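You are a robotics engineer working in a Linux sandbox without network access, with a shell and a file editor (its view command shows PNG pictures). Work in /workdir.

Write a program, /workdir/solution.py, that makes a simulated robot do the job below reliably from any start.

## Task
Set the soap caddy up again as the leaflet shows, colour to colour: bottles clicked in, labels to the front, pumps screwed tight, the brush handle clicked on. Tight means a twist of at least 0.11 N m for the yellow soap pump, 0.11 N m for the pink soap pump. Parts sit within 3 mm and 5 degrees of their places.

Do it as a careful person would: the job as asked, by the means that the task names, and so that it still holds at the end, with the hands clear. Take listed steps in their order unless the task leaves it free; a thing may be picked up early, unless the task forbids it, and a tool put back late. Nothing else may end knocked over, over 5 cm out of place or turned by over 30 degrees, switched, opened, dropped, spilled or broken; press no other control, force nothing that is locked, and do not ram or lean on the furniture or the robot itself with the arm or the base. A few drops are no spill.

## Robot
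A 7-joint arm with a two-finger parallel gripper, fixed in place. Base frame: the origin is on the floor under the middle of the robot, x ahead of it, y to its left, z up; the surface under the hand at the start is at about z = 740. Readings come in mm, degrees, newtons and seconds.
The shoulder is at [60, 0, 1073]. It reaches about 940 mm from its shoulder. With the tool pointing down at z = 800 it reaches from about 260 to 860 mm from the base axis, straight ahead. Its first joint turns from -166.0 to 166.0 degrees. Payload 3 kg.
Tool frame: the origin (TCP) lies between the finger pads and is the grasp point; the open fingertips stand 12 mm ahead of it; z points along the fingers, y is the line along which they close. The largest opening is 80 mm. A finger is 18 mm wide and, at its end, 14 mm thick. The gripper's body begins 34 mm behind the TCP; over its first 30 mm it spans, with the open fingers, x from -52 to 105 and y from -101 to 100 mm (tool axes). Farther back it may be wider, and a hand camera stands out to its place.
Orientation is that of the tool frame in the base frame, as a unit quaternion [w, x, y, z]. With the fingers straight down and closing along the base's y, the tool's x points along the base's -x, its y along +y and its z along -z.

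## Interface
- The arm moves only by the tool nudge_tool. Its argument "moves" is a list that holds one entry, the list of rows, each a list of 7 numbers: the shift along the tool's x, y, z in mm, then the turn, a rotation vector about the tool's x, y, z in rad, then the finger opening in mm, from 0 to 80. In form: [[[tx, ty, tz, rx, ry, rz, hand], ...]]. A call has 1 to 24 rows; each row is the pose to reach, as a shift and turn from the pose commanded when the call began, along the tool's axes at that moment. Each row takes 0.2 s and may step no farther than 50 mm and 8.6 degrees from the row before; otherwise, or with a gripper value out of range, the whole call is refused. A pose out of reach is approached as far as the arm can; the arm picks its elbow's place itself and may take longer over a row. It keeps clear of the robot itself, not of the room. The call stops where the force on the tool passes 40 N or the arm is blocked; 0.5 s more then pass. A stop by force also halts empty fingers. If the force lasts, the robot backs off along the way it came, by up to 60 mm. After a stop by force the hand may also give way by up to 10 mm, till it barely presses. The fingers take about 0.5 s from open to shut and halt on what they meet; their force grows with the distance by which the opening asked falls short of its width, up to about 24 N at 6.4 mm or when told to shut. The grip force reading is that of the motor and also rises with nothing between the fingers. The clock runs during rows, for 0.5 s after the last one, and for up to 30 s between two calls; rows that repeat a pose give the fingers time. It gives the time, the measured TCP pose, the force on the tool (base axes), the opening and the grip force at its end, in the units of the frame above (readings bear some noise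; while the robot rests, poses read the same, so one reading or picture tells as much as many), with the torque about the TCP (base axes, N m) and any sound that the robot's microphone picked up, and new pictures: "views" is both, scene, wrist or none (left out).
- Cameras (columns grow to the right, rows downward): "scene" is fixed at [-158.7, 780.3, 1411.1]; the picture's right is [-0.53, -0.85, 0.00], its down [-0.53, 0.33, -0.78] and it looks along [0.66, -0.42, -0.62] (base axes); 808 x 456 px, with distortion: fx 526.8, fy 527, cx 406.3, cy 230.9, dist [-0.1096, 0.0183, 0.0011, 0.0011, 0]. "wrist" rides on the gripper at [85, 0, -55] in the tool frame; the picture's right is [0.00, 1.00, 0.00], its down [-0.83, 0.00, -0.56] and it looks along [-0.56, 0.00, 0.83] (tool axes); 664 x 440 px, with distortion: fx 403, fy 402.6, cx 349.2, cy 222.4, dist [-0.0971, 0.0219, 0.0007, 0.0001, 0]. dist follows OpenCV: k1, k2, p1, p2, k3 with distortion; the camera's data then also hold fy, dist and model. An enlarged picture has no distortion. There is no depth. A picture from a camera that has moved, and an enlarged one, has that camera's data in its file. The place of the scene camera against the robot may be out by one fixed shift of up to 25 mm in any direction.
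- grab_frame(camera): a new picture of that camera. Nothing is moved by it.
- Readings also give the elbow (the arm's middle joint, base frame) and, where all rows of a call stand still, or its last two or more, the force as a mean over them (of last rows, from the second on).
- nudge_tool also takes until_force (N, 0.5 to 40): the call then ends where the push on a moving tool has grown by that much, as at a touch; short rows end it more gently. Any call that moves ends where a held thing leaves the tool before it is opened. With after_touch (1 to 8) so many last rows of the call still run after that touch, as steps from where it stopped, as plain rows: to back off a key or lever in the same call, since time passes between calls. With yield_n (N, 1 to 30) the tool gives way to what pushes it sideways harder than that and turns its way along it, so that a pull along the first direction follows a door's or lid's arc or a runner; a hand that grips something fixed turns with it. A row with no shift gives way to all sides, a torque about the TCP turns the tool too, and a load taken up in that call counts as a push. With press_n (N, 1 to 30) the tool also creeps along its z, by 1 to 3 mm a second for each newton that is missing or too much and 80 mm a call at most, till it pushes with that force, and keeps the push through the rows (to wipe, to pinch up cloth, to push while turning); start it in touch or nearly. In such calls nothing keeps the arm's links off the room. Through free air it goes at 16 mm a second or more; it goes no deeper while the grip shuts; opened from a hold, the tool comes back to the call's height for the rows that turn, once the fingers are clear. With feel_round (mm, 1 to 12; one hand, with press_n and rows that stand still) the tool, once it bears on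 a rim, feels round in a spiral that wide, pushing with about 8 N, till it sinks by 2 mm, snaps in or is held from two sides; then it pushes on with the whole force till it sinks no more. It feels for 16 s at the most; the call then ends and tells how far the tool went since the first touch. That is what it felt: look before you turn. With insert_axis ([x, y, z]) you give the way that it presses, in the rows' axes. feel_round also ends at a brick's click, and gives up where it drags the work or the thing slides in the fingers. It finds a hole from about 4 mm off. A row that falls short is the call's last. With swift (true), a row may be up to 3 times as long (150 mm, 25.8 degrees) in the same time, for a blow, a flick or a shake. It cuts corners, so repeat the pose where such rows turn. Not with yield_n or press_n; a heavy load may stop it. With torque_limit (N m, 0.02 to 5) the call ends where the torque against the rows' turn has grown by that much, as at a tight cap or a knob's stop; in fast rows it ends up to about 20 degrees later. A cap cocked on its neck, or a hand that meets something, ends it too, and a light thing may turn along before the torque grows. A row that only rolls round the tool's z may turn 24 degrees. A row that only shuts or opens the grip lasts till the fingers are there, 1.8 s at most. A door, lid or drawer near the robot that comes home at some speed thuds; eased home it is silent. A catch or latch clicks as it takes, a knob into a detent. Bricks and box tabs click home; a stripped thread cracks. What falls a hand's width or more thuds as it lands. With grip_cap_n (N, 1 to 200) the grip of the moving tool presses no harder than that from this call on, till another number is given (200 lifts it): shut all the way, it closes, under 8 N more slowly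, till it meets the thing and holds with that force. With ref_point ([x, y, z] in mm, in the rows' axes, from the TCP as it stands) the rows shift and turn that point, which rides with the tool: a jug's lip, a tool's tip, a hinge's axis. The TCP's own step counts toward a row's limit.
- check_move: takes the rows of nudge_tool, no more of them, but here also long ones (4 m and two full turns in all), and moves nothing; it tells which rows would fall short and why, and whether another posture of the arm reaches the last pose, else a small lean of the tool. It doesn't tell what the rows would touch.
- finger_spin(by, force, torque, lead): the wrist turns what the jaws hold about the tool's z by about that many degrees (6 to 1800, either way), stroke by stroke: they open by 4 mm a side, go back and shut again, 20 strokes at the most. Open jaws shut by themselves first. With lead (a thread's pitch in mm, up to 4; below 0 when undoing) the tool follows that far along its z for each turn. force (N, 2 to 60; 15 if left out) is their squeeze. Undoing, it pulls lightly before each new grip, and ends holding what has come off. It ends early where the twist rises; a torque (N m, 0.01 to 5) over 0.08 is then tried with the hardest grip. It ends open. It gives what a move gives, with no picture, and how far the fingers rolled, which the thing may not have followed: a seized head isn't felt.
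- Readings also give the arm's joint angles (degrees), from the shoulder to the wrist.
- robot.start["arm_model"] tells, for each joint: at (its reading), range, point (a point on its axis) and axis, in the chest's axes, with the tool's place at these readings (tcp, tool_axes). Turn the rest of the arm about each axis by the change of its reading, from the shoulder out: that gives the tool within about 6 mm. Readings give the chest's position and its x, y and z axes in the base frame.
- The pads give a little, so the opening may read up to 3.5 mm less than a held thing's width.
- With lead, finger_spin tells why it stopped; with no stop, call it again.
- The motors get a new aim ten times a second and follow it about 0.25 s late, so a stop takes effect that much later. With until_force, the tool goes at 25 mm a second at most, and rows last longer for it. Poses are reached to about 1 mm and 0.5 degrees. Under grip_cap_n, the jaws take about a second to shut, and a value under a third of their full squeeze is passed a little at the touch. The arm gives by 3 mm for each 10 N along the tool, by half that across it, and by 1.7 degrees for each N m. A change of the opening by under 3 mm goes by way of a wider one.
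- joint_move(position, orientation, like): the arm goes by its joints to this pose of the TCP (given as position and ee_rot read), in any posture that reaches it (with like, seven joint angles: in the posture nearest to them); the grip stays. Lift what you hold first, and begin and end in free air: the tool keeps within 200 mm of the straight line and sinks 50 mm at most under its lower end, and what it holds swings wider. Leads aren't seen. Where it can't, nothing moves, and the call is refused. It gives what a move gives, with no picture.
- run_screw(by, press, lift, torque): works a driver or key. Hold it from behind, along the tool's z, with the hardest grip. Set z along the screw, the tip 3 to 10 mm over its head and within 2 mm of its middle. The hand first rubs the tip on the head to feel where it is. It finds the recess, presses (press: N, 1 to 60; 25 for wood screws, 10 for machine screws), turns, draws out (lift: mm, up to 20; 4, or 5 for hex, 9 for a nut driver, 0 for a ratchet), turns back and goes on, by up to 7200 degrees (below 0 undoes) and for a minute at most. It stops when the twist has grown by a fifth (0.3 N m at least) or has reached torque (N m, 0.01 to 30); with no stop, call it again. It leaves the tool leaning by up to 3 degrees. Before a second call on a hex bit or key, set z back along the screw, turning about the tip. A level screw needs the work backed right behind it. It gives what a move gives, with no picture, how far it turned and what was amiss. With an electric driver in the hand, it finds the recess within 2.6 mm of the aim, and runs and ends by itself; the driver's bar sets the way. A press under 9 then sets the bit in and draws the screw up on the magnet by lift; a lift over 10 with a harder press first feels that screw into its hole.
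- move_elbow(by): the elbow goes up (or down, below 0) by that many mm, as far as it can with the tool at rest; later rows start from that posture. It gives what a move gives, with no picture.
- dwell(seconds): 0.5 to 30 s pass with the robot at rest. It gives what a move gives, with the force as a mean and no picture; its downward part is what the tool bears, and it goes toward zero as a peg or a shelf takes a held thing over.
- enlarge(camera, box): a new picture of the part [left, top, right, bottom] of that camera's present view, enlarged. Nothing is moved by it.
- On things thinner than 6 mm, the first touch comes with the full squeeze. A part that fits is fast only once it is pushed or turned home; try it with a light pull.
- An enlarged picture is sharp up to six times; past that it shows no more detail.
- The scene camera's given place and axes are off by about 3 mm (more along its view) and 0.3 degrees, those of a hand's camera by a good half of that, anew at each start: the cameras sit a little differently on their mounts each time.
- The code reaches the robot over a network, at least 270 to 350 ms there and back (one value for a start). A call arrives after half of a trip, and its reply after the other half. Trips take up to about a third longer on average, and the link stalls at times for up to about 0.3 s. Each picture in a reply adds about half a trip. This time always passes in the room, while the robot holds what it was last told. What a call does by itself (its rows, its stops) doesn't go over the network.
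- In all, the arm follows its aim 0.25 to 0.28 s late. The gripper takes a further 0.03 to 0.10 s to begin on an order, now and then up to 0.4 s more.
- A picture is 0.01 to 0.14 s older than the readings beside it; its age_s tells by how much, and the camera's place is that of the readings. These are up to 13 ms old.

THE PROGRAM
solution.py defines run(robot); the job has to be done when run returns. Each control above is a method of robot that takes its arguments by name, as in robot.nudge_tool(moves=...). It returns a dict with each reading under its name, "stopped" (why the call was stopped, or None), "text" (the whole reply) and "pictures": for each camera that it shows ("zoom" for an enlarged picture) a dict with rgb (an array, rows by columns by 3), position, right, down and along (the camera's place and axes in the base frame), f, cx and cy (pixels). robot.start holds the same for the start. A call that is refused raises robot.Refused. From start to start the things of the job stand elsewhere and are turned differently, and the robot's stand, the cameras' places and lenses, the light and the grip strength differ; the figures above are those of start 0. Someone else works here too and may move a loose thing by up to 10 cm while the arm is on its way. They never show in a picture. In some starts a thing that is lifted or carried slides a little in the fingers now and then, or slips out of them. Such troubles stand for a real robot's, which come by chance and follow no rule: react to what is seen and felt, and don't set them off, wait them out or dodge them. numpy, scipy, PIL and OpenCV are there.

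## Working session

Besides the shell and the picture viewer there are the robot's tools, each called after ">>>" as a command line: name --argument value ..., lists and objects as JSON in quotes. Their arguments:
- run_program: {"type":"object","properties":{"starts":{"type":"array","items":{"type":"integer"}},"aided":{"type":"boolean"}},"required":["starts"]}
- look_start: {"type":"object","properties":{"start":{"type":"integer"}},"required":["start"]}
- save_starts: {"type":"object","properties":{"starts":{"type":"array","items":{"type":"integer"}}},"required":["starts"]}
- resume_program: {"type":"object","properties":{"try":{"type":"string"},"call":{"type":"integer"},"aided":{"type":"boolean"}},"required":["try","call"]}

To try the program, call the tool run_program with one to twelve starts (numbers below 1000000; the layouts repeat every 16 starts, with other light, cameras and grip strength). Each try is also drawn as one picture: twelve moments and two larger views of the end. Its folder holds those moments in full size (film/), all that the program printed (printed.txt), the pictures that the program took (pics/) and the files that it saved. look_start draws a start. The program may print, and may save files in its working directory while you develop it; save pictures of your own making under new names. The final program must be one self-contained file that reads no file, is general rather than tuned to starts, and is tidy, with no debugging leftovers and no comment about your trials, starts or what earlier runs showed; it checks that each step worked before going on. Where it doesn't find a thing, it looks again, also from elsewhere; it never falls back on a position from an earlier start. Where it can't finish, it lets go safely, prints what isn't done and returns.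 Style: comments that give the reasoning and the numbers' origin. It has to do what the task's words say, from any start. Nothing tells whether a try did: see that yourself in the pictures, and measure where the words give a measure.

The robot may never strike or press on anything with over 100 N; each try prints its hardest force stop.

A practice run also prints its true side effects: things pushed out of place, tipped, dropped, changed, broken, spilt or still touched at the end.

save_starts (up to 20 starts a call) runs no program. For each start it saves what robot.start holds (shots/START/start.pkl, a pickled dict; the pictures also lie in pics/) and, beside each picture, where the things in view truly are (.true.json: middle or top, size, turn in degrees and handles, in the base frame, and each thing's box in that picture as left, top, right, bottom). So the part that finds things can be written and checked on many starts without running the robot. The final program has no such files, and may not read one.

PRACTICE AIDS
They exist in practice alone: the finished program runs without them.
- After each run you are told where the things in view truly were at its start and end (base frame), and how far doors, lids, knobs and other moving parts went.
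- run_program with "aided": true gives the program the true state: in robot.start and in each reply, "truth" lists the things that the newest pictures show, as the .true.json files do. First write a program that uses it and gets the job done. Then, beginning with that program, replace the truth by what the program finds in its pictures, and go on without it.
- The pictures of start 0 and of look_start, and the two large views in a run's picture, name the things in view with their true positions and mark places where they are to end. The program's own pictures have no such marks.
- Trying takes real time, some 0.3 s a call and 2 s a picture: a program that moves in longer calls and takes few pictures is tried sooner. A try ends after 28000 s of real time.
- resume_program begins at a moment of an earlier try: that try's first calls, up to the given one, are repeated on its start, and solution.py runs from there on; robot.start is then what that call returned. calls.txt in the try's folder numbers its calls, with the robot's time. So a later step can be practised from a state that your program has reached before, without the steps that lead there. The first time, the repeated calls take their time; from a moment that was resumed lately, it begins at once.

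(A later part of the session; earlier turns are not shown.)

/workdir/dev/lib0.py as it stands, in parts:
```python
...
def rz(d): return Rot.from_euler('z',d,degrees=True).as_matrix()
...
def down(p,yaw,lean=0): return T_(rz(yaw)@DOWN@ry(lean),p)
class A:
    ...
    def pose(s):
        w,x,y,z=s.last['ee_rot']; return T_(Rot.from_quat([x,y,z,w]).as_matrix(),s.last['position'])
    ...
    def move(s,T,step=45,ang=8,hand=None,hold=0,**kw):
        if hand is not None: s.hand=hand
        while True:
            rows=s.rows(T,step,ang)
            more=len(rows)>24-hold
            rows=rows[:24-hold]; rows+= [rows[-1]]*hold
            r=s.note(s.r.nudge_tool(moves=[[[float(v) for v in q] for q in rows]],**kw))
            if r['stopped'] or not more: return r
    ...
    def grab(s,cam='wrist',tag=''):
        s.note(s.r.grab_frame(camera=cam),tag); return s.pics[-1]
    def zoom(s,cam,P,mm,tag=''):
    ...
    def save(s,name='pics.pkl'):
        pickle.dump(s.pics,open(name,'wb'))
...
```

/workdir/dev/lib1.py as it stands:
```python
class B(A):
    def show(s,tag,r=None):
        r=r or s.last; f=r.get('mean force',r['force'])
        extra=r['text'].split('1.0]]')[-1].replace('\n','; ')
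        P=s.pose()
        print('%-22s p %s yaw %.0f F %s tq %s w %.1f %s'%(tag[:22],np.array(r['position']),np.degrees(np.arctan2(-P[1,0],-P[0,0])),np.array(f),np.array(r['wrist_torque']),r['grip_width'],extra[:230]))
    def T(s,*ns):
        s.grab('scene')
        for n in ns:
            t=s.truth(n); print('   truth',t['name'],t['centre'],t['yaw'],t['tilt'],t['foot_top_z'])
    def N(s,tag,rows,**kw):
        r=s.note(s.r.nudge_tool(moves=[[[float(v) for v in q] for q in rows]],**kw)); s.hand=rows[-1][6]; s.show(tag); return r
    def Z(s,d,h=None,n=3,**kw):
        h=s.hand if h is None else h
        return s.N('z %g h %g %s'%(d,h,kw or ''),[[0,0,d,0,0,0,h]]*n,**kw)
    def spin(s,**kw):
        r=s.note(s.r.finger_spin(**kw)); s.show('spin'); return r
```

```bash
cd /workdir; sed -n 62,90p runs/007_start12/calls.txt
```

```text
62 75.0 s enlarge
63 76.9 s nudge_tool
64 78.5 s nudge_tool
65 78.8 s grab_frame
66 79.2 s enlarge
67 79.7 s grab_frame
68 81.3 s nudge_tool
69 83.5 s nudge_tool
70 85.3 s nudge_tool
71 86.3 s nudge_tool
72 87.3 s nudge_tool
73 88.3 s nudge_tool
74 88.6 s grab_frame
75 89.0 s enlarge
76 89.5 s grab_frame
77 92.7 s nudge_tool
78 93.0 s grab_frame
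79 94.5 s nudge_tool
80 96.0 s nudge_tool
81 96.5 s grab_frame
82 97.8 s nudge_tool
83 101.0 s nudge_tool
84 103.1 s nudge_tool
85 104.1 s nudge_tool
86 105.1 s nudge_tool
87 106.1 s nudge_tool
88 106.4 s grab_frame
89 106.9 s enlarge
90 108.2 s nudge_tool
```

```bash
cd /workdir/dev; cat > e9.py <<'EOF'
def run(robot):
    a=B(robot); a.hand=0
    a.Z(0)
    a.Z(29); a.Z(2)
    for k in range(12):
        r=a.Z(0.7)
        if 'snap' in r['text']: break
    a.Z(0,78); a.Z(0,0); a.Z(0,78); a.Z(0,0)
    for k in range(14):
        r=a.Z(-0.5)
        if 'pop' in r['text']: break
    a.T('hand soap bottle')
    for k in range(16):
        r=a.Z(0.7)
        if 'snap' in r['text']: break
    a.Z(0,78); a.Z(-27,78); a.Z(0,0); a.Z(2); a.Z(-2)
    for k in range(10):
        r=a.Z(-0.7)
        if 'pop' in r['text']: break
    a.T('hand soap bottle')
EOF
cat lib0.py lib1.py e9.py > ../solution.py
```

```text
(no output)
```

>>> resume_program --try "007_start12" --call 76 --aided true

```text
start 12: the program ran to its end; ended at 137 s after 33 calls; force stops 0; side effects: ss hand is still touched; picture: runs/015_start12/film.png
truly, at the start (base frame, mm): soap caddy middle [556.0, 387.0, 760.0], turned -87.0 degrees; sponge rack middle [289.0, 603.0, 763.0], turned 130.0 degrees; scouring sponge middle [459.0, 211.0, 768.0], turned -76.0 degrees; brush head middle [235.0, 478.0, 763.0], turned 141.0 degrees; dish soap bottle middle [390.0, 778.0, 796.0], turned -171.0 degrees; yellow soap pump middle [729.0, 265.0, 811.0], turned -42.0 degrees; hand soap bottle middle [409.0, 541.0, 796.0], turned -51.0 degrees; pink soap pump middle [770.0, 228.0, 811.0], turned -42.0 degrees; brush handle middle [818.0, 199.0, 806.0], turned -42.0 degrees
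truly, at the end (base frame, mm): soap caddy middle [556.0, 387.0, 760.0], turned -87.0 degrees; scouring sponge middle [459.0, 211.0, 768.0], turned -76.0 degrees; brush head middle [559.0, 336.0, 777.0], turned 17.0 degrees; dish soap bottle middle [390.0, 778.0, 796.0], turned -171.0 degrees; yellow soap pump middle [729.0, 265.0, 811.0], turned -42.0 degrees; hand soap bottle middle [563.0, 274.0, 813.0], turned -86.0 degrees; pink soap pump middle [770.0, 228.0, 811.0], turned -42.0 degrees; brush handle middle [818.0, 199.0, 806.0], turned -42.0 degrees; drying stand middle [777.0, 236.0, 781.0], turned -42.0 degrees; leaflet middle [687.0, 663.0, 873.0], turned -42.0 degrees
              p [562.8 274.  838.8] yaw -87 F [ 0.01 -0.06  2.74] tq [ 0.05  0.   -0.02] w 54.0 
z 0.7 h 0              p [562.8 274.2 838.1] yaw -87 F [1.14 2.33 2.94] tq [-0.01  0.05 -0.09] w 54.0 ; heard: snap
z 0 h 78               p [562.8 274.2 838.1] yaw -87 F [ 0.15  0.17 -0.27] tq [0.   0.02 0.03] w 78.0 
z 0 h 0                p [562.8 274.2 838.1] yaw -87 F [ 0.25 -0.07  0.07] tq [-0.05  0.03 -0.01] w 53.9 
z 0 h 78               p [562.8 274.2 838.1] yaw -87 F [-0.15  0.05 -0.12] tq [ 0.03  0.01 -0.04] w 78.1 
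z 0 h 0                p [562.8 274.2 838.1] yaw -87 F [ 0.11 -0.02  0.28] tq [-0.04  0.03 -0.13] w 53.7 
z -0.5 h 0             p [562.8 274.2 838.1] yaw -87 F [-0.84 -0.44  2.67] tq [ 0.    0.06 -0.05] w 53.7 
z -0.5 h 0             p [562.8 274.2 838. ] yaw -87 F [-0.63 -0.34  2.63] tq [0.07 0.03 0.02] w 53.7 
z -0.5 h 0             p [562.8 274.2 838. ] yaw -87 F [ 0.13 -0.12  0.25] tq [-0.02  0.02 -0.05] w 53.7 
z -0.5 h 0             p [562.8 274.2 838. ] yaw -87 F [ 0.04 -0.13  0.06] tq [ 0.03 -0.01 -0.08] w 53.7 
z -0.5 h 0             p [562.9 274.4 839.9] yaw -87 F [ 0.57  0.09 -0.22] tq [ 0.01 -0.02  0.01] w 53.7 ; heard: pop
   truth hand soap bottle [563.0, 274.0, 811.0] -86.0 0 [755.0, 867.0]
z 0.7 h 0              p [563.  274.2 839. ] yaw -87 F [-0.02 -0.21 -0.11] tq [ 0.01 -0.03 -0.04] w 53.7 
z 0.7 h 0              p [562.5 274.1 837.9] yaw -87 F [-0.43 -0.66  3.54] tq [-0.06 -0.04  0.03] w 53.7 ; heard: snap
z 0 h 78               p [562.5 274.  837.1] yaw -87 F [-0.17  0.06  0.72] tq [ 0.    0.01 -0.04] w 77.8 
z -27 h 78             p [562.6 274.  864.5] yaw -87 F [-0.08  0.06  0.54] tq [-0.01  0.   -0.04] w 77.8 
z 0 h 0                p [562.5 274.  864.5] yaw -87 F [-0.75 -0.07  0.04] tq [ 0.    0.02 -0.01] w 26.7 
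z 2 h 0                p [562.5 274.  864.5] yaw -87 F [-1.77 -0.83  4.52] tq [-0.05  0.11 -0.03] w 26.7 
z -2 h 0               p [562.5 274.  864.5] yaw -87 F [-0.1   0.24  0.46] tq [-0.01  0.    0.  ] w 26.7 
z -0.7 h 0             p [562.5 274.  864.5] yaw -87 F [0.47 0.09 0.11] tq [0.   0.   0.03] w 26.7 
z -0.7 h 0             p [562.5 274.  864.5] yaw -87 F [ 0.43  0.   -2.5 ] tq [ 0.02  0.02 -0.05] w 26.7 
z -0.7 h 0             p [562.5 274.  864.5] yaw -87 F [ 1.    0.25 -6.2 ] tq [-0.01 -0.01  0.01] w 26.7 
z -0.7 h 0             p [562.6 274.  867.8] yaw -87 F [ 0.11 -0.2  -2.53] tq [-0.01 -0.04  0.01] w 26.7 ; heard: pop
   truth hand soap bottle [563.0, 274.0, 813.0] -86.0 0 [757.0, 869.0]
```

```bash
cd /workdir; cat runs/015_start12/printed.txt
```

```text
z 0 h 0                p [563.1 273.6 872.8] yaw -87 F [ 0.03 -0.12 -2.75] tq [ 0.02 -0.03  0.04] w 54.0 
z 29 h 0               p [562.4 273.8 843.8] yaw -87 F [ 0.52  0.64 -3.09] tq [0.01 0.   0.01] w 54.0 
z 2 h 0                p [562.3 273.7 842.1] yaw -87 F [ 0.12  0.01 -2.81] tq [-0.05  0.03 -0.03] w 54.0 
z 0.7 h 0              p [562.4 273.8 841.3] yaw -87 F [ 0.78  0.61 -2.53] tq [ 0.04 -0.05  0.01] w 54.0 
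z 0.7 h 0              p [562.4 274.  840.4] yaw -87 F [ 0.73  0.66 -2.66] tq [ 0.04 -0.04 -0.02] w 54.0 
z 0.7 h 0              p [562.7 273.9 839.3] yaw -87 F [ 0.55  0.02 -2.98] tq [ 0.   -0.05  0.  ] w 54.0 
z 0.7 h 0              p [562.7 273.9 839.4] yaw -87 F [ 0.47  0.23 -2.59] tq [ 0.04 -0.04 -0.05] w 54.0 
z 0.7 h 0              p [562.8 274.  839. ] yaw -87 F [ 0.04 -0.03 -1.49] tq [ 0.01 -0.04  0.02] w 54.0 
z 0.7 h 0              p [562.9 274.  838.8] yaw -87 F [-0.19 -0.36  2.31] tq [ 0.   -0.02  0.  ] w 54.0 
z 0.7 h 0              p [562.8 274.  838.8] yaw -87 F [ 0.01 -0.06  2.74] tq [ 0.05  0.   -0.02] w 54.0 
z 0.7 h 0              p [562.8 274.2 838.1] yaw -87 F [1.14 2.33 2.94] tq [-0.01  0.05 -0.09] w 54.0 ; heard: snap
z 0 h 78               p [562.8 274.2 838.1] yaw -87 F [ 0.15  0.17 -0.27] tq [0.   0.02 0.03] w 78.0 
z 0 h 0                p [562.8 274.2 838.1] yaw -87 F [ 0.25 -0.07  0.07] tq [-0.05  0.03 -0.01] w 53.9 
z 0 h 78               p [562.8 274.2 838.1] yaw -87 F [-0.15  0.05 -0.12] tq [ 0.03  0.01 -0.04] w 78.1 
z 0 h 0                p [562.8 274.2 838.1] yaw -87 F [ 0.11 -0.02  0.28] tq [-0.04  0.03 -0.13] w 53.7 
z -0.5 h 0             p [562.8 274.2 838.1] yaw -87 F [-0.84 -0.44  2.67] tq [ 0.    0.06 -0.05] w 53.7 
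z -0.5 h 0             p [562.8 274.2 838. ] yaw -87 F [-0.63 -0.34  2.63] tq [0.07 0.03 0.02] w 53.7 
z -0.5 h 0             p [562.8 274.2 838. ] yaw -87 F [ 0.13 -0.12  0.25] tq [-0.02  0.02 -0.05] w 53.7 
z -0.5 h 0             p [562.8 274.2 838. ] yaw -87 F [ 0.04 -0.13  0.06] tq [ 0.03 -0.01 -0.08] w 53.7 
z -0.5 h 0             p [562.9 274.4 839.9] yaw -87 F [ 0.57  0.09 -0.22] tq [ 0.01 -0.02  0.01] w 53.7 ; heard: pop
   truth hand soap bottle [563.0, 274.0, 811.0] -86.0 0 [755.0, 867.0]
z 0.7 h 0              p [563.  274.2 839. ] yaw -87 F [-0.02 -0.21 -0.11] tq [ 0.01 -0.03 -0.04] w 53.7 
z 0.7 h 0              p [562.5 274.1 837.9] yaw -87 F [-0.43 -0.66  3.54] tq [-0.06 -0.04  0.03] w 53.7 ; heard: snap
z 0 h 78               p [562.5 274.  837.1] yaw -87 F [-0.17  0.06  0.72] tq [ 0.    0.01 -0.04] w 77.8 
z -27 h 78             p [562.6 274.  864.5] yaw -87 F [-0.08  0.06  0.54] tq [-0.01  0.   -0.04] w 77.8 
z 0 h 0                p [562.5 274.  864.5] yaw -87 F [-0.75 -0.07  0.04] tq [ 0.    0.02 -0.01] w 26.7 
z 2 h 0                p [562.5 274.  864.5] yaw -87 F [-1.77 -0.83  4.52] tq [-0.05  0.11 -0.03] w 26.7 
z -2 h 0               p [562.5 274.  864.5] yaw -87 F [-0.1   0.24  0.46] tq [-0.01  0.    0.  ] w 26.7 
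z -0.7 h 0             p [562.5 274.  864.5] yaw -87 F [0.47 0.09 0.11] tq [0.   0.   0.03] w 26.7 
z -0.7 h 0             p [562.5 274.  864.5] yaw -87 F [ 0.43  0.   -2.5 ] tq [ 0.02  0.02 -0.05] w 26.7 
z -0.7 h 0             p [562.5 274.  864.5] yaw -87 F [ 1.    0.25 -6.2 ] tq [-0.01 -0.01  0.01] w 26.7 
z -0.7 h 0             p [562.6 274.  867.8] yaw -87 F [ 0.11 -0.2  -2.53] tq [-0.01 -0.04  0.01] w 26.7 ; heard: pop
   truth hand soap bottle [563.0, 274.0, 813.0] -86.0 0 [757.0, 869.0]
```

```bash
cd /workdir/dev; cat > e10.py <<'EOF'
def run(robot):
    a=B(robot); a.hand=0
    P=a.pose(); P[2,3]=886; a.move(P,step=10); P[2,3]=880.5; a.move(P,step=3); a.show('880')
    a.Z(0,44); a.T('pink soap pump'); a.Z(-50,44); a.Z(0,0)
    a.N('press',[[0,0,2*k,0,0,0,0] for k in range(1,12)],until_force=4)
    for k in range(4): a.Z(1.5)
    a.T('pink soap pump','hand soap bottle')
    a.Z(-15); a.Z(0,44); P[2,3]=877; a.move(P,step=10); a.show('877')
    for w in (38,36,35,34.5,34,33.5,33,32.5,32,31,30,0):
        r=a.Z(0,w)
    a.T('pink soap pump','hand soap bottle')
EOF
cat lib0.py lib1.py e10.py > ../solution.py
```

```text
(no output)
```

>>> resume_program --try "007_start12" --call 103 --aided true

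```text
start 12: the program ran to its end; ended at 159 s after 28 calls; force stops 0; side effects: ss pump2 is still touched; picture: runs/016_start12/film.png
truly, at the start (base frame, mm): soap caddy middle [556.0, 387.0, 760.0], turned -87.0 degrees; sponge rack middle [289.0, 603.0, 763.0], turned 130.0 degrees; scouring sponge middle [459.0, 211.0, 768.0], turned -76.0 degrees; brush head middle [235.0, 478.0, 763.0], turned 141.0 degrees; dish soap bottle middle [390.0, 778.0, 796.0], turned -171.0 degrees; yellow soap pump middle [729.0, 265.0, 811.0], turned -42.0 degrees; hand soap bottle middle [409.0, 541.0, 796.0], turned -51.0 degrees; pink soap pump middle [770.0, 228.0, 811.0], turned -42.0 degrees; brush handle middle [818.0, 199.0, 806.0], turned -42.0 degrees
truly, at the end (base frame, mm): soap caddy middle [556.0, 387.0, 760.0], turned -87.0 degrees; sponge rack middle [555.0, 418.0, 777.0], turned 93.0 degrees; scouring sponge middle [459.0, 211.0, 768.0], turned -76.0 degrees; brush head middle [559.0, 336.0, 777.0], turned 17.0 degrees; dish soap bottle middle [390.0, 778.0, 796.0], turned -171.0 degrees; yellow soap pump middle [729.0, 265.0, 811.0], turned -42.0 degrees; hand soap bottle middle [563.0, 274.0, 810.0], turned -87.0 degrees; pink soap pump middle [564.0, 264.0, 849.0], turned 4.0 degrees; brush handle middle [818.0, 199.0, 806.0], turned -42.0 degrees; drying stand middle [777.0, 236.0, 781.0], turned -42.0 degrees; leaflet middle [687.0, 663.0, 873.0], turned -42.0 degrees
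      p [563.5 274.2 920. ] yaw 48 F [-0.3  0.2 -0.1] tq [-0.03  0.   -0.03] w 0.1 ; heard: pop; stopped in row 7: the force on the tool changed by as much as was asked; the commanded pose now lies on the row's line, as far along as the tool got
z 1.5 h 0              p [563.5 274.2 920. ] yaw 48 F [-0.23 -0.47  2.16] tq [-0.03 -0.03  0.  ] w 0.1 
z 1.5 h 0              p [563.6 274.3 920. ] yaw 48 F [-1.47 -0.8   6.62] tq [-0.03  0.04  0.01] w 0.1 
z 1.5 h 0              p [563.5 274.3 919.9] yaw 48 F [-1.05 -1.08 10.04] tq [-0.07  0.03  0.  ] w 0.1 
z 1.5 h 0              p [563.5 274.4 919.9] yaw 48 F [-0.42 -1.59 12.14] tq [-0.08  0.04 -0.02] w 0.1 
   truth pink soap pump [564.0, 264.0, 849.0] 4.0 0 [790.0, 908.0]
   truth hand soap bottle [563.0, 274.0, 810.0] -87.0 0 [754.0, 866.0]
z -15 h 0              p [562.5 274.5 928.6] yaw 48 F [-0.29 -0.27  0.15] tq [ 0.   -0.01 -0.03] w 0.1 
z 0 h 44               p [562.5 274.5 928.5] yaw 48 F [-0.03  0.17 -0.06] tq [ 0.03  0.01 -0.01] w 44.6 
877                    p [563.8 274.2 876.9] yaw 48 F [ 0.  -0.2  0.5] tq [ 0.02 -0.03  0.  ] w 44.6 
z 0 h 38               p [563.6 274.2 876.8] yaw 48 F [ 0.2   0.11 -0.16] tq [ 0.02  0.   -0.02] w 38.6 
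z 0 h 36               p [563.5 274.3 876.8] yaw 48 F [-0.13  0.02 -0.03] tq [-0.02 -0.02  0.01] w 36.2 
z 0 h 35               p [563.4 273.9 876.7] yaw 48 F [0.17 0.15 0.03] tq [0.   0.   0.04] w 35.4 
z 0 h 34.5             p [563.4 273.9 876.7] yaw 48 F [ 0.4  -0.15  0.2 ] tq [-0.03 -0.01  0.02] w 34.3 
z 0 h 34               p [563.4 273.9 876.7] yaw 48 F [-0.27 -0.12 -0.12] tq [0.   0.   0.03] w 34.3 
z 0 h 33.5             p [563.4 273.9 876.7] yaw 48 F [ 0.06  0.23 -0.1 ] tq [-0.02  0.    0.01] w 33.6 
z 0 h 33               p [563.4 273.9 876.7] yaw 48 F [-0.09 -0.02 -0.09] tq [ 0.    0.01 -0.02] w 33.6 
z 0 h 32.5             p [563.4 273.9 876.7] yaw 48 F [-0.26  0.14  0.02] tq [ 0.03  0.02 -0.01] w 33.6 
z 0 h 32               p [563.3 274.1 876.7] yaw 48 F [-0.37  0.01 -0.02] tq [-0.03  0.03 -0.01] w 32.7 
z 0 h 31               p [563.3 274.1 876.7] yaw 48 F [-0.49 -0.33  0.11] tq [ 0.   -0.01 -0.01] w 32.6 
z 0 h 30               p [563.3 274.1 876.7] yaw 48 F [ 0.04 -0.15  0.35] tq [-0.02  0.02 -0.02] w 32.6 
z 0 h 0                p [563.3 274.1 876.7] yaw 48 F [-0.04 -0.15 -0.13] tq [-0.03  0.   -0.02] w 32.6 
   truth pink soap pump [564.0, 264.0, 849.0] 4.0 0 [790.0, 908.0]
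   truth hand soap bottle [563.0, 274.0, 810.0] -87.0 0 [754.0, 866.0]
```

```bash
cd /workdir/dev; tail -3 ../runs/014_start12/calls.txt; cat > e11.py <<'EOF'
def run(robot):
    a=B(robot); a.hand=80
    a.Z(0,80); a.Z(-45); a.Z(-45); P0=a.pose()
    c=np.array([562.8,274,0]); u=rz(3.4)@[1,0,0]
    R=down([0,0,0],3.4,-55); print(R[:3,:3])
    G=R.copy(); G[:3,3]=c-15*u+[0,0,833]
    U=G.copy(); U[:3,3]+=-60*u+[0,0,120]
    a.move(U); a.show('U')
    U=G.copy(); U[:3,3]+=-50*G[:3,2]; a.move(U); a.move(G,step=10); a.show('G')
    a.Z(0,0); a.zoom('scene',G[:3,3],120) if a.grab('scene') else 0
    d=G[:3,:3].T@[0,0,-1.]
    for k in range(8):
        r=a.N('push',[[*(1.0*d),0,0,0,0]]*3)
        if 'snap' in r['text']: break
    a.T('pink soap pump','hand soap bottle')
    a.Z(0,80); a.Z(-50)
    U=G.copy(); U[:3,3]+=-60*u+[0,0,120]; a.move(U); a.move(down(c+[0,0,960],3.4)); a.move(down(c+[0,0,925],3.4)); a.Z(0,0)
    a.N('press',[[0,0,2*k,0,0,0,0] for k in range(1,12)],until_force=4)
    for k in range(4): a.Z(1.5)
    a.Z(-15); a.Z(0,50); a.move(down(c+[0,0,869],3.4),step=10); a.Z(0,0)
    for k in range(8):
        r=a.Z(-0.7)
        if 'pop' in r['text']: break
    a.T('pink soap pump','hand soap bottle')
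EOF
cat lib0.py lib1.py e11.py > ../solution.py
```

```text
109 131.7 s grab_frame
110 203.0 s finger_spin
111 203.3 s grab_frame
```

>>> resume_program --try "014_start12" --call 111 --aided true

```text
start 12: the program ran to its end; ended at 266 s after 42 calls; force stops 1, the hardest at 55 N; side effects: ss pump2 is still touched; picture: runs/017_start12/film.png
truly, at the start (base frame, mm): soap caddy middle [556.0, 387.0, 760.0], turned -87.0 degrees; sponge rack middle [289.0, 603.0, 763.0], turned 130.0 degrees; scouring sponge middle [459.0, 211.0, 768.0], turned -76.0 degrees; brush head middle [235.0, 478.0, 763.0], turned 141.0 degrees; dish soap bottle middle [390.0, 778.0, 796.0], turned -171.0 degrees; yellow soap pump middle [729.0, 265.0, 811.0], turned -42.0 degrees; hand soap bottle middle [409.0, 541.0, 796.0], turned -51.0 degrees; pink soap pump middle [770.0, 228.0, 811.0], turned -42.0 degrees; brush handle middle [818.0, 199.0, 806.0], turned -42.0 degrees
truly, at the end (base frame, mm): soap caddy middle [556.0, 387.0, 760.0], turned -87.0 degrees; sponge rack middle [554.0, 418.0, 777.0], turned 93.0 degrees; scouring sponge middle [459.0, 211.0, 768.0], turned -76.0 degrees; brush head middle [559.0, 336.0, 777.0], turned 17.0 degrees; dish soap bottle middle [390.0, 778.0, 796.0], turned -171.0 degrees; yellow soap pump middle [729.0, 265.0, 811.0], turned -42.0 degrees; hand soap bottle middle [563.0, 274.0, 812.0], turned -86.0 degrees; pink soap pump middle [562.0, 285.0, 843.0], turned -176.0 degrees; brush handle middle [818.0, 199.0, 806.0], turned -42.0 degrees; drying stand middle [777.0, 236.0, 781.0], turned -42.0 degrees; leaflet middle [687.0, 663.0, 873.0], turned -42.0 degrees
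w 79.9 
z -50 h 80             p [507.1 270.7 853.6] yaw 4 F [-0.64 -0.35  0.66] tq [-0.03  0.01  0.  ] w 79.9 
z 0 h 0                p [563.1 274.2 926.3] yaw 3 F [-0.02  0.19 -0.09] tq [0.   0.03 0.01] w 0.1 
press                  p [563.2 273.9 912.6] yaw 3 F [-0.3  0.  -0.2] tq [-0.01  0.01  0.  ] w 0.1 ; heard: pop; stopped in row 9: the force on the tool changed by as much as was asked; the commanded pose now lies on the row's line, as far along as the tool got
z 1.5 h 0              p [563.2 273.9 912.6] yaw 3 F [-0.5  -0.06  2.67] tq [-0.01  0.03  0.01] w 0.1 
z 1.5 h 0              p [563.3 273.9 912.6] yaw 3 F [-1.49 -0.29  7.79] tq [-0.04  0.06 -0.01] w 0.1 
z 1.5 h 0              p [563.5 273.9 912.5] yaw 3 F [-2.65 -0.43 11.93] tq [-0.05  0.11  0.  ] w 0.1 
z 1.5 h 0              p [563.6 273.9 912.5] yaw 3 F [-3.31 -0.36 14.63] tq [-0.07  0.12 -0.01] w 0.1 
z -15 h 0              p [563.7 273.8 921.2] yaw 3 F [0.34 0.08 0.59] tq [ 0.   -0.03 -0.02] w 0.1 
z 0 h 50               p [563.7 273.8 921.2] yaw 3 F [0.09 0.17 0.13] tq [-0.01  0.03 -0.01] w 49.5 
z 0 h 0                p [565.6 275.5 908.5] yaw 4 F [-0.89 -0.53  8.58] tq [ 0.1   0.04 -0.02] w 21.8 ; stops so far: 1, the hardest at 55 N
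z -0.7 h 0             p [565.8 275.6 908.5] yaw 4 F [-1.43 -0.93  7.47] tq [0.15 0.02 0.02] w 21.8 ; stops so far: 1, the hardest at 55 N
z -0.7 h 0             p [565.8 275.1 908.4] yaw 4 F [-0.74  0.03  5.1 ] tq [ 0.22  0.02 -0.01] w 21.8 ; stops so far: 1, the hardest at 55 N
z -0.7 h 0             p [565.8 275.4 908.5] yaw 4 F [-0.73 -0.22  5.04] tq [0.17 0.01 0.04] w 21.8 ; stops so far: 1, the hardest at 55 N
z -0.7 h 0             p [565.8 275.5 908.5] yaw 4 F [-0.11  0.32  1.89] tq [ 0.11 -0.03  0.02] w 21.8 ; stops so far: 1, the hardest at 55 N
z -0.7 h 0             p [565.6 275.1 908.6] yaw 4 F [ 0.2   0.27 -2.65] tq [ 0.07 -0.03 -0.02] w 21.8 ; stops so far: 1, the hardest at 55 N
z -0.7 h 0             p [565.6 275.1 908.6] yaw 4 F [ 0.06  0.53 -2.68] tq [ 0.03  0.   -0.01] w 21.8 ; stops so far: 1, the hardest at 55 N
z -0.7 h 0             p [565.7 275.3 910. ] yaw 4 F [-0.03  0.55 -2.6 ] tq [ 0.08 -0.02 -0.01] w 21.8 ; stops so far: 1, the hardest at 55 N
z -0.7 h 0             p [565.7 275.3 910. ] yaw 4 F [-0.06  0.23 -2.97] tq [ 0.12  0.   -0.01] w 21.8 ; stops so far: 1, the hardest at 55 N
   truth pink soap pump [562.0, 285.0, 843.0] -176.0 1 [783.0, 902.0]
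   truth hand soap bottle [563.0, 274.0, 812.0] -86.0 1 [755.0, 868.0]
```

```bash
cd /workdir; cat runs/017_start12/printed.txt
```

```text
z 0 h 80               p [562.7 274.3 869.8] yaw 96 F [ 0.03 -0.11 -0.05] tq [ 0.02 -0.03  0.04] w 79.4 
z -45 h 80             p [562.1 274.6 914.2] yaw 96 F [-0.22 -0.35  0.76] tq [0.04 0.01 0.01] w 79.4 
z -45 h 80             p [562.2 274.8 959.3] yaw 96 F [-0.19  0.21  0.8 ] tq [ 0.   -0.01 -0.05] w 79.4 
[[-0.57 -0.06  0.82]
 [-0.03  1.    0.05]
 [-0.82  0.   -0.57]]
U                      p [487.7 269.7 953.5] yaw 3 F [0.5 0.6 0. ] tq [0.   0.02 0.01] w 79.4 
G                      p [547.6 272.  833. ] yaw 3 F [-0.6 -0.6 -0.7] tq [-0.02  0.    0.02] w 79.4 
z 0 h 0                p [547.9 272.8 833.5] yaw 4 F [1.97 0.72 0.58] tq [-0.04  0.14  0.12] w 54.1 ; heard: snap
push                   p [547.9 272.8 833.5] yaw 4 F [0.75 0.33 3.49] tq [-0.2   0.   -0.22] w 54.1 
push                   p [547.8 272.8 833.5] yaw 4 F [1.02 0.67 6.21] tq [-0.21  0.15 -0.05] w 54.1 
push                   p [547.8 272.8 833.5] yaw 4 F [1.01 0.88 9.05] tq [-0.16 -0.02 -0.19] w 54.1 
push                   p [547.8 272.8 833.5] yaw 4 F [ 1.33  0.95 11.89] tq [-0.17  0.08 -0.06] w 54.1 
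push                   p [547.8 272.8 833.5] yaw 4 F [ 1.63  1.28 14.26] tq [-0.17 -0.04 -0.17] w 54.1 
push                   p [547.8 272.8 833.5] yaw 4 F [ 1.51  2.02 19.79] tq [0.11 0.03 0.47] w 54.1 
push                   p [547.8 272.8 833.4] yaw 4 F [ 2.06  1.55 22.4 ] tq [-0.21  0.05 -0.08] w 54.1 
push                   p [547.8 272.8 833.4] yaw 4 F [ 1.9   1.99 24.84] tq [ 0.1  -0.03  0.42] w 54.1 
   truth pink soap pump [562.0, 284.0, 841.0] -175.0 0 [782.0, 900.0]
   truth hand soap bottle [563.0, 274.0, 810.0] -85.0 0 [754.0, 866.0]
z 0 h 80               p [547.8 272.8 833.4] yaw 4 F [ 0.24 -0.06 -0.03] tq [0.   0.01 0.02] w 79.9 
z -50 h 80             p [507.1 270.7 853.6] yaw 4 F [-0.64 -0.35  0.66] tq [-0.03  0.01  0.  ] w 79.9 
z 0 h 0                p [563.1 274.2 926.3] yaw 3 F [-0.02  0.19 -0.09] tq [0.   0.03 0.01] w 0.1 
press                  p [563.2 273.9 912.6] yaw 3 F [-0.3  0.  -0.2] tq [-0.01  0.01  0.  ] w 0.1 ; heard: pop; stopped in row 9: the force on the tool changed by as much as was asked; the commanded pose now lies on the row's line, as far along as the tool got
z 1.5 h 0              p [563.2 273.9 912.6] yaw 3 F [-0.5  -0.06  2.67] tq [-0.01  0.03  0.01] w 0.1 
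z 1.5 h 0              p [563.3 273.9 912.6] yaw 3 F [-1.49 -0.29  7.79] tq [-0.04  0.06 -0.01] w 0.1 
z 1.5 h 0              p [563.5 273.9 912.5] yaw 3 F [-2.65 -0.43 11.93] tq [-0.05  0.11  0.  ] w 0.1 
z 1.5 h 0              p [563.6 273.9 912.5] yaw 3 F [-3.31 -0.36 14.63] tq [-0.07  0.12 -0.01] w 0.1 
z -15 h 0              p [563.7 273.8 921.2] yaw 3 F [0.34 0.08 0.59] tq [ 0.   -0.03 -0.02] w 0.1 
z 0 h 50               p [563.7 273.8 921.2] yaw 3 F [0.09 0.17 0.13] tq [-0.01  0.03 -0.01] w 49.5 
z 0 h 0                p [565.6 275.5 908.5] yaw 4 F [-0.89 -0.53  8.58] tq [ 0.1   0.04 -0.02] w 21.8 ; stops so far: 1, the hardest at 55 N
z -0.7 h 0             p [565.8 275.6 908.5] yaw 4 F [-1.43 -0.93  7.47] tq [0.15 0.02 0.02] w 21.8 ; stops so far: 1, the hardest at 55 N
z -0.7 h 0             p [565.8 275.1 908.4] yaw 4 F [-0.74  0.03  5.1 ] tq [ 0.22  0.02 -0.01] w 21.8 ; stops so far: 1, the hardest at 55 N
z -0.7 h 0             p [565.8 275.4 908.5] yaw 4 F [-0.73 -0.22  5.04] tq [0.17 0.01 0.04] w 21.8 ; stops so far: 1, the hardest at 55 N
z -0.7 h 0             p [565.8 275.5 908.5] yaw 4 F [-0.11  0.32  1.89] tq [ 0.11 -0.03  0.02] w 21.8 ; stops so far: 1, the hardest at 55 N
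z -0.7 h 0             p [565.6 275.1 908.6] yaw 4 F [ 0.2   0.27 -2.65] tq [ 0.07 -0.03 -0.02] w 21.8 ; stops so far: 1, the hardest at 55 N
z -0.7 h 0             p [565.6 275.1 908.6] yaw 4 F [ 0.06  0.53 -2.68] tq [ 0.03  0.   -0.01] w 21.8 ; stops so far: 1, the hardest at 55 N
z -0.7 h 0             p [565.7 275.3 910. ] yaw 4 F [-0.03  0.55 -2.6 ] tq [ 0.08 -0.02 -0.01] w 21.8 ; stops so far: 1, the hardest at 55 N
z -0.7 h 0             p [565.7 275.3 910. ] yaw 4 F [-0.06  0.23 -2.97] tq [ 0.12  0.   -0.01] w 21.8 ; stops so far: 1, the hardest at 55 N
   truth pink soap pump [562.0, 285.0, 843.0] -176.0 1 [783.0, 902.0]
   truth hand soap bottle [563.0, 274.0, 812.0] -86.0 1 [755.0, 868.0]
```

```bash
cd /workdir/dev; cat > e12.py <<'EOF'
def run(robot):
    a=B(robot); a.hand=0
    P=a.pose(); P[2,3]=886; a.move(P,step=10); P[2,3]=880.5; a.move(P,step=3); a.show('880')
    a.Z(0,44); a.Z(3.5,44)
    for w in (38,35,34.5,34,33.7,33.4,33.1,32.8,32.5,32,31,30,0):
        r=a.Z(0,w,5); print('   gf',r['grip_force'])
        if 'pop' in r['text']: break
    a.T('pink soap pump','hand soap bottle')
EOF
cat lib0.py lib1.py e12.py > ../solution.py
```

```text
(no output)
```

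>>> resume_program --try "007_start12" --call 103 --aided true

```text
start 12: the program ran to its end; ended at 144 s after 15 calls; force stops 0; side effects: ss pump2 is still touched; picture: runs/018_start12/film.png
truly, at the start (base frame, mm): soap caddy middle [556.0, 387.0, 760.0], turned -87.0 degrees; sponge rack middle [289.0, 603.0, 763.0], turned 130.0 degrees; scouring sponge middle [459.0, 211.0, 768.0], turned -76.0 degrees; brush head middle [235.0, 478.0, 763.0], turned 141.0 degrees; dish soap bottle middle [390.0, 778.0, 796.0], turned -171.0 degrees; yellow soap pump middle [729.0, 265.0, 811.0], turned -42.0 degrees; hand soap bottle middle [409.0, 541.0, 796.0], turned -51.0 degrees; pink soap pump middle [770.0, 228.0, 811.0], turned -42.0 degrees; brush handle middle [818.0, 199.0, 806.0], turned -42.0 degrees
truly, at the end (base frame, mm): soap caddy middle [556.0, 387.0, 760.0], turned -87.0 degrees; sponge rack middle [555.0, 418.0, 777.0], turned 93.0 degrees; scouring sponge middle [459.0, 211.0, 768.0], turned -76.0 degrees; brush head middle [559.0, 336.0, 777.0], turned 17.0 degrees; dish soap bottle middle [390.0, 778.0, 796.0], turned -171.0 degrees; yellow soap pump middle [729.0, 265.0, 811.0], turned -42.0 degrees; hand soap bottle middle [563.0, 274.0, 810.0], turned -87.0 degrees; pink soap pump middle [564.0, 264.0, 849.0], turned 4.0 degrees; brush handle middle [818.0, 199.0, 806.0], turned -42.0 degrees; drying stand middle [777.0, 236.0, 781.0], turned -42.0 degrees; leaflet middle [687.0, 663.0, 873.0], turned -42.0 degrees
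880                    p [562.9 274.3 879.8] yaw 48 F [-0.7  0.4 -1. ] tq [0.01 0.04 0.01] w 32.6 
z 0 h 44               p [562.8 274.3 879.9] yaw 48 F [-0.22 -0.04 -0.05] tq [-0.03  0.01  0.04] w 44.6 
z 3.5 h 44             p [562.8 274.1 877. ] yaw 48 F [-0.19 -0.04  0.  ] tq [ 0.04 -0.01  0.02] w 44.6 
z 0 h 38               p [562.9 274.1 877.1] yaw 48 F [ 0.04 -0.2  -0.1 ] tq [ 0.01  0.   -0.03] w 38.6 
   gf 0.1
z 0 h 35               p [562.9 274.1 877.1] yaw 48 F [-0.02  0.07 -0.14] tq [-0.03  0.   -0.03] w 35.2 
   gf 0.1
z 0 h 34.5             p [562.9 274.1 877.1] yaw 48 F [0.   0.06 0.08] tq [-0.03 -0.03 -0.02] w 34.3 
   gf 0.0
z 0 h 34               p [562.9 274.1 877.1] yaw 48 F [-0.19 -0.05 -0.04] tq [0.01 0.01 0.  ] w 34.3 
   gf 0.0
z 0 h 33.7             p [562.9 274.1 877.1] yaw 48 F [ 0.23 -0.02  0.05] tq [ 0.02 -0.01 -0.02] w 34.3 
   gf 0.1
z 0 h 33.4             p [562.9 274.1 877.1] yaw 48 F [ 0.16  0.18 -0.12] tq [ 0.    0.   -0.01] w 33.4 
   gf 0.0
z 0 h 33.1             p [562.9 274.1 877.1] yaw 48 F [-0.16 -0.01  0.08] tq [-0.02 -0.02  0.  ] w 33.4 
   gf 0.0
z 0 h 32.8             p [562.9 274.1 877.1] yaw 48 F [-0.09  0.14  0.24] tq [ 0.01 -0.02  0.01] w 33.4 
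   gf 0.0
z 0 h 32.5             p [562.9 274.1 877.1] yaw 48 F [ 0.05 -0.05  0.2 ] tq [ 0.02  0.04 -0.02] w 33.4 
   gf 0.0
z 0 h 32               p [562.9 273.9 877. ] yaw 48 F [ 0.32 -0.53  0.06] tq [-0.05 -0.02  0.  ] w 32.9 ; heard: pop
   gf 3.6
   truth pink soap pump [564.0, 264.0, 849.0] 4.0 0 [790.0, 908.0]
   truth hand soap bottle [563.0, 274.0, 810.0] -87.0 0 [754.0, 866.0]
```

```bash
cd /workdir/dev; cat > e13.py <<'EOF'
def run(robot):
    a=B(robot); a.hand=0
    a.N('pre',[[0,0,0,0,0,-np.radians(112*k/6),0] for k in range(1,7)])
    c=np.array([562.8,274,0])
    a.move(down(c+[0,0,886],160),step=10); a.move(down(c+[0,0,870],160),step=2,until_force=4); a.show('touch')
    a.T('pink soap pump','hand soap bottle')
    a.Z(2)
    for s in range(7):
        r=a.N('turn',[[0,0,1.35*k/12,0,0,np.radians(15*k),0] for k in range(1,13)],torque_limit=0.15)
        a.T('pink soap pump')
        if r['stopped']: break
        a.Z(0,80,1)
        a.N('back',[[0,0,0,0,0,-np.radians(20*k),80] for k in range(1,10)])
        a.Z(0,0,1)
    for k in range(8):
        r=a.N('fine',[[0,0,0,0,0,np.radians(0.7),0]]*3)
        q=[robot.dwell(seconds=0.5)['wrist_torque'][2] for i in range(4)]; print(q)
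        if np.mean(q)>0.28: break
    a.T('pink soap pump','hand soap bottle')
    a.Z(0,80,1); a.Z(-45); a.Z(-45)
    a.T('pink soap pump','hand soap bottle')
    # handle
    h=np.array([817.6,198.8,0]); 
    a.move(down([562,274,1020],48)); a.hand=45; a.move(down(h+[0,0,1000],-42)); a.move(down(h+[0,0,845],-42),step=30); a.show('at handle'); a.grab('wrist','handle open')
    a.Z(0,0,1); a.N('lift',[[0,0,-10*k,0,0,0,0] for k in range(1,12)]); a.T('brush handle'); a.grab('wrist','handle held')
    q=np.array([559.07,336.84,0])
    a.move(down(h+[0,0,1040],-42)); a.move(down(q+[0,0,1040],93)); a.move(down(q+[0,0,905],93),step=30); a.show('over'); a.T('brush handle','brush head'); a.grab('wrist','handle over'); a.zoom('wrist',q+[0,0,800],50,'handle over')
    a.save()
EOF
cat lib0.py lib1.py e13.py > ../solution.py
```

```text
(no output)
```

>>> resume_program --try "007_start12" --call 103 --aided true

```text
start 12: the program ran to its end; ended at 249 s after 86 calls; force stops 0; side effects: ss handle is still touched; picture: runs/019_start12/film.png
truly, at the start (base frame, mm): soap caddy middle [556.0, 387.0, 760.0], turned -87.0 degrees; sponge rack middle [289.0, 603.0, 763.0], turned 130.0 degrees; scouring sponge middle [459.0, 211.0, 768.0], turned -76.0 degrees; brush head middle [235.0, 478.0, 763.0], turned 141.0 degrees; dish soap bottle middle [390.0, 778.0, 796.0], turned -171.0 degrees; yellow soap pump middle [729.0, 265.0, 811.0], turned -42.0 degrees; hand soap bottle middle [409.0, 541.0, 796.0], turned -51.0 degrees; pink soap pump middle [770.0, 228.0, 811.0], turned -42.0 degrees; brush handle middle [818.0, 199.0, 806.0], turned -42.0 degrees
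truly, at the end (base frame, mm): soap caddy middle [556.0, 387.0, 760.0], turned -87.0 degrees; sponge rack middle [554.0, 418.0, 777.0], turned 93.0 degrees; scouring sponge middle [459.0, 211.0, 768.0], turned -76.0 degrees; brush head middle [559.0, 336.0, 777.0], turned 17.0 degrees; yellow soap pump middle [729.0, 265.0, 811.0], turned -42.0 degrees; hand soap bottle middle [563.0, 274.0, 810.0], turned -89.0 degrees; pink soap pump middle [554.0, 270.0, 841.0], turned -66.0 degrees; brush handle middle [560.0, 338.0, 865.0], turned 93.0 degrees; drying stand middle [777.0, 236.0, 781.0], turned -42.0 degrees; leaflet middle [687.0, 663.0, 873.0], turned -42.0 degrees
 
turn                   p [562.6 274.3 868.7] yaw -16 F [-0.3  0.2 -0.9] tq [-0.02  0.    0.  ] w 32.5 ; stopped in row 12: the torque grew by the amount asked; the commanded pose is now the measured one
   truth pink soap pump [554.0, 269.0, 841.0] -61.0 0 [782.0, 900.0]
fine                   p [562.9 274.  868.7] yaw -17 F [0.34 0.05 0.06] tq [-0.04 -0.01  0.  ] w 32.5 
[0.0, 0.0, -0.01, 0.04]
fine                   p [562.8 274.1 868.7] yaw -17 F [-0.35  0.08  0.33] tq [0.01 0.03 0.05] w 32.5 
[0.04, 0.0, 0.01, 0.02]
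fine                   p [562.8 274.  868.7] yaw -18 F [ 0.22 -0.2  -0.06] tq [0.   0.01 0.02] w 32.5 
[0.03, 0.04, 0.02, -0.02]
fine                   p [562.8 274.  868.7] yaw -19 F [-0.24 -0.06  0.44] tq [ 0.01 -0.03  0.02] w 32.5 
[0.02, 0.02, 0.01, -0.01]
fine                   p [562.9 274.  868.7] yaw -20 F [-0.05  0.24 -0.12] tq [0.03 0.01 0.06] w 32.5 
[0.06, 0.05, 0.0, 0.05]
fine                   p [562.9 274.1 868.7] yaw -20 F [ 0.33  0.14 -0.04] tq [ 0.04 -0.03  0.21] w 32.5 
[0.18, 0.17, 0.17, 0.19]
fine                   p [562.9 274.1 868.7] yaw -21 F [ 0.03 -0.06 -0.2 ] tq [-0.01 -0.01  0.17] w 32.5 
[0.19, 0.19, 0.18, 0.14]
fine                   p [562.9 274.1 868.7] yaw -22 F [-0.23  0.03 -0.34] tq [ 0.01 -0.02  0.2 ] w 32.5 
[0.19, 0.18, 0.17, 0.15]
   truth pink soap pump [554.0, 270.0, 841.0] -66.0 0 [782.0, 900.0]
   truth hand soap bottle [563.0, 274.0, 810.0] -89.0 0 [754.0, 866.0]
z 0 h 80               p [563.  274.  868.7] yaw -22 F [0.03 0.04 0.14] tq [ 0.    0.05 -0.01] w 80.1 
z -45 h 80             p [562.7 274.5 914.2] yaw -22 F [-0.57 -0.07  0.68] tq [-0.02  0.04  0.01] w 80.1 
z -45 h 80             p [563.1 274.9 960.3] yaw -22 F [-0.53 -0.19  1.05] tq [ 0.01 -0.01  0.  ] w 80.1 
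   truth pink soap pump [554.0, 270.0, 841.0] -66.0 0 [782.0, 900.0]
   truth hand soap bottle [563.0, 274.0, 810.0] -89.0 0 [754.0, 866.0]
at handle              p [818.1 200.5 845.8] yaw -42 F [0.3 0.5 0.6] tq [-0.01  0.   -0.01] w 45.1 
z 0 h 0                p [817.8 200.6 845.6] yaw -42 F [0.19 0.19 0.03] tq [-0.02 -0.04  0.01] w 24.3 
lift                   p [817.6 198.8 955.6] yaw -42 F [ 0.1 -0.8 -0.3] tq [ 0.01 -0.01 -0.01] w 24.3 
   truth brush handle [818.0, 198.0, 916.0] -42.0 0 [858.0, 974.0]
over                   p [559.4 337.  905.2] yaw 93 F [ 0.5  0.  -0.5] tq [0. 0. 0.] w 24.3 
   truth brush handle [560.0, 338.0, 865.0] 93.0 1 [807.0, 923.0]
   truth brush head [559.0, 336.0, 777.0] 17.0 0 [754.0, 801.0]
```

```bash
cd /workdir; cat runs/019_start12/printed.txt | cut -c1-250; tail -3 runs/019_start12/calls.txt
```

```text
pre                    p [563.  273.3 958.7] yaw 160 F [ 0.1 -0.4 -0.5] tq [ 0.02 -0.03  0.05] w 32.6 
touch                  p [562.6 274.4 877.2] yaw 160 F [ 0.5  0.1 -0.1] tq [-0.12  0.06 -0.02] w 32.6 ; heard: pop; stopped in row 7: the force on the tool changed by as much as was asked; the commanded pose now lies on the row's line, as far along a
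   truth pink soap pump [572.0, 279.0, 849.0] 115.0 0 [790.0, 908.0]
   truth hand soap bottle [562.0, 275.0, 810.0] -87.0 0 [754.0, 866.0]
z 2 h 0                p [562.8 274.7 877.1] yaw 160 F [-0.49  0.4   4.13] tq [-0.14  0.13  0.  ] w 32.6 
turn                   p [562.4 274.6 875.7] yaw -20 F [-0.5  1.3  5.2] tq [-0.11  0.04 -0.02] w 32.6 
   truth pink soap pump [554.0, 270.0, 847.0] -65.0 0 [788.0, 906.0]
z 0 h 80               p [562.3 274.3 875.6] yaw -20 F [-0.23  0.09  0.19] tq [ 0.01 -0.03 -0.03] w 79.8 
back                   p [561.9 274.4 874.3] yaw 161 F [-0.2  0.2  0.3] tq [0.   0.01 0.01] w 79.8 
z 0 h 0                p [562.  274.4 874.3] yaw 160 F [-0.05  0.4   0.23] tq [0. 0. 0.] w 32.5 
turn                   p [562.4 274.  872.7] yaw -20 F [ 1.5  0.5 -0.5] tq [-0.02 -0.14  0.02] w 32.5 
   truth pink soap pump [571.0, 279.0, 846.0] 115.0 0 [787.0, 905.0]
z 0 h 80               p [562.3 274.  872.5] yaw -20 F [ 0.38 -0.11  0.25] tq [ 0.01 -0.01  0.03] w 80.1 
back                   p [562.1 274.3 872.4] yaw 161 F [-0.3 -0.1 -0.6] tq [0.   0.01 0.01] w 80.1 
z 0 h 0                p [562.1 274.3 872.3] yaw 160 F [ 0.16 -0.42  0.05] tq [ 0.01 -0.02 -0.02] w 32.6 
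turn                   p [562.2 273.8 871. ] yaw -20 F [0.3 1.1 0.5] tq [-0.02 -0.04  0.  ] w 32.6 
   truth pink soap pump [553.0, 270.0, 844.0] -65.0 0 [785.0, 904.0]
z 0 h 80               p [562.4 273.8 871. ] yaw -20 F [-0.16  0.16 -0.27] tq [ 0.04  0.03 -0.01] w 79.9 
back                   p [561.9 273.7 871.6] yaw 161 F [ 0.1  0.5 -0.1] tq [ 0.   -0.01  0.  ] w 79.9 
z 0 h 0                p [562.2 274.2 871.3] yaw 160 F [0.1  0.5  0.19] tq [-0.03  0.03 -0.03] w 32.6 
turn                   p [562.6 274.1 869.9] yaw -20 F [ 0.5 -0.9  0.1] tq [-0.11 -0.12  0.02] w 32.6 
   truth pink soap pump [572.0, 279.0, 843.0] 115.0 0 [784.0, 902.0]
z 0 h 80               p [562.5 274.5 869.8] yaw -20 F [-0.32  0.08 -0.01] tq [-0.01 -0.01 -0.01] w 80.0 
back                   p [562.2 274.1 870.3] yaw 161 F [-0.5 -0.3  1. ] tq [ 0.01 -0.01  0.  ] w 80.0 
z 0 h 0                p [562.4 274.2 869.9] yaw 160 F [ 0.2   0.46 -0.29] tq [-0.02  0.01  0.  ] w 32.5 
turn                   p [562.6 274.3 868.7] yaw -16 F [-0.3  0.2 -0.9] tq [-0.02  0.    0.  ] w 32.5 ; stopped in row 12: the torque grew by the amount asked; the commanded pose is now the measured one
   truth pink soap pump [554.0, 269.0, 841.0] -61.0 0 [782.0, 900.0]
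fine                   p [562.9 274.  868.7] yaw -17 F [0.34 0.05 0.06] tq [-0.04 -0.01  0.  ] w 32.5 
[0.0, 0.0, -0.01, 0.04]
fine                   p [562.8 274.1 868.7] yaw -17 F [-0.35  0.08  0.33] tq [0.01 0.03 0.05] w 32.5 
[0.04, 0.0, 0.01, 0.02]
fine                   p [562.8 274.  868.7] yaw -18 F [ 0.22 -0.2  -0.06] tq [0.   0.01 0.02] w 32.5 
[0.03, 0.04, 0.02, -0.02]
fine                   p [562.8 274.  868.7] yaw -19 F [-0.24 -0.06  0.44] tq [ 0.01 -0.03  0.02] w 32.5 
[0.02, 0.02, 0.01, -0.01]
fine                   p [562.9 274.  868.7] yaw -20 F [-0.05  0.24 -0.12] tq [0.03 0.01 0.06] w 32.5 
[0.06, 0.05, 0.0, 0.05]
fine                   p [562.9 274.1 868.7] yaw -20 F [ 0.33  0.14 -0.04] tq [ 0.04 -0.03  0.21] w 32.5 
[0.18, 0.17, 0.17, 0.19]
fine                   p [562.9 274.1 868.7] yaw -21 F [ 0.03 -0.06 -0.2 ] tq [-0.01 -0.01  0.17] w 32.5 
[0.19, 0.19, 0.18, 0.14]
fine                   p [562.9 274.1 868.7] yaw -22 F [-0.23  0.03 -0.34] tq [ 0.01 -0.02  0.2 ] w 32.5 
[0.19, 0.18, 0.17, 0.15]
   truth pink soap pump [554.0, 270.0, 841.0] -66.0 0 [782.0, 900.0]
   truth hand soap bottle [563.0, 274.0, 810.0] -89.0 0 [754.0, 866.0]
z 0 h 80               p [563.  274.  868.7] yaw -22 F [0.03 0.04 0.14] tq [ 0.    0.05 -0.01] w 80.1 
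z -45 h 80             p [562.7 274.5 914.2] yaw -22 F [-0.57 -0.07  0.68] tq [-0.02  0.04  0.01] w 80.1 
z -45 h 80             p [563.1 274.9 960.3] yaw -22 F [-0.53 -0.19  1.05] tq [ 0.01 -0.01  0.  ] w 80.1 
   truth pink soap pump [554.0, 270.0, 841.0] -66.0 0 [782.0, 900.0]
   truth hand soap bottle [563.0, 274.0, 810.0] -89.0 0 [754.0, 866.0]
at handle              p [818.1 200.5 845.8] yaw -42 F [0.3 0.5 0.6] tq [-0.01  0.   -0.01] w 45.1 
z 0 h 0                p [817.8 200.6 845.6] yaw -42 F [0.19 0.19 0.03] tq [-0.02 -0.04  0.01] w 24.3 
lift                   p [817.6 198.8 955.6] yaw -42 F [ 0.1 -0.8 -0.3] tq [ 0.01 -0.01 -0.01] w 24.3 
   truth brush handle [818.0, 198.0, 916.0] -42.0 0 [858.0, 974.0]
over                   p [559.4 337.  905.2] yaw 93 F [ 0.5  0.  -0.5] tq [0. 0. 0.] w 24.3 
   truth brush handle [560.0, 338.0, 865.0] 93.0 1 [807.0, 923.0]
   truth brush head [559.0, 336.0, 777.0] 17.0 0 [754.0, 801.0]
187 247.8 s grab_frame
188 248.2 s grab_frame
189 248.7 s enlarge
```

```bash
cd /workdir/dev; cat > e14.py <<'EOF'
def run(robot):
    a=B(robot); a.hand=0
    a.Z(3)
    for k in range(24):
        r=a.Z(1)
        if r['mean force'][2]>25 or 'snap' in r['text']: break
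    a.T('brush handle','brush head')
    a.Z(0,45,1); a.Z(0,0,1)
    for k in range(8):
        r=a.Z(-1.5)
    a.T('brush handle','brush head')
    a.Z(8); a.Z(2); a.Z(2); a.Z(0,45,1); a.Z(-45); a.T('brush handle','brush head')
    a.grab('wrist','done'); a.zoom('wrist',np.array([559,337,820]),70,'done'); a.zoom('scene',np.array([559,337,820]),120,'done')
EOF
cat lib0.py lib1.py e14.py > ../solution.py
```

```text
(no output)
```

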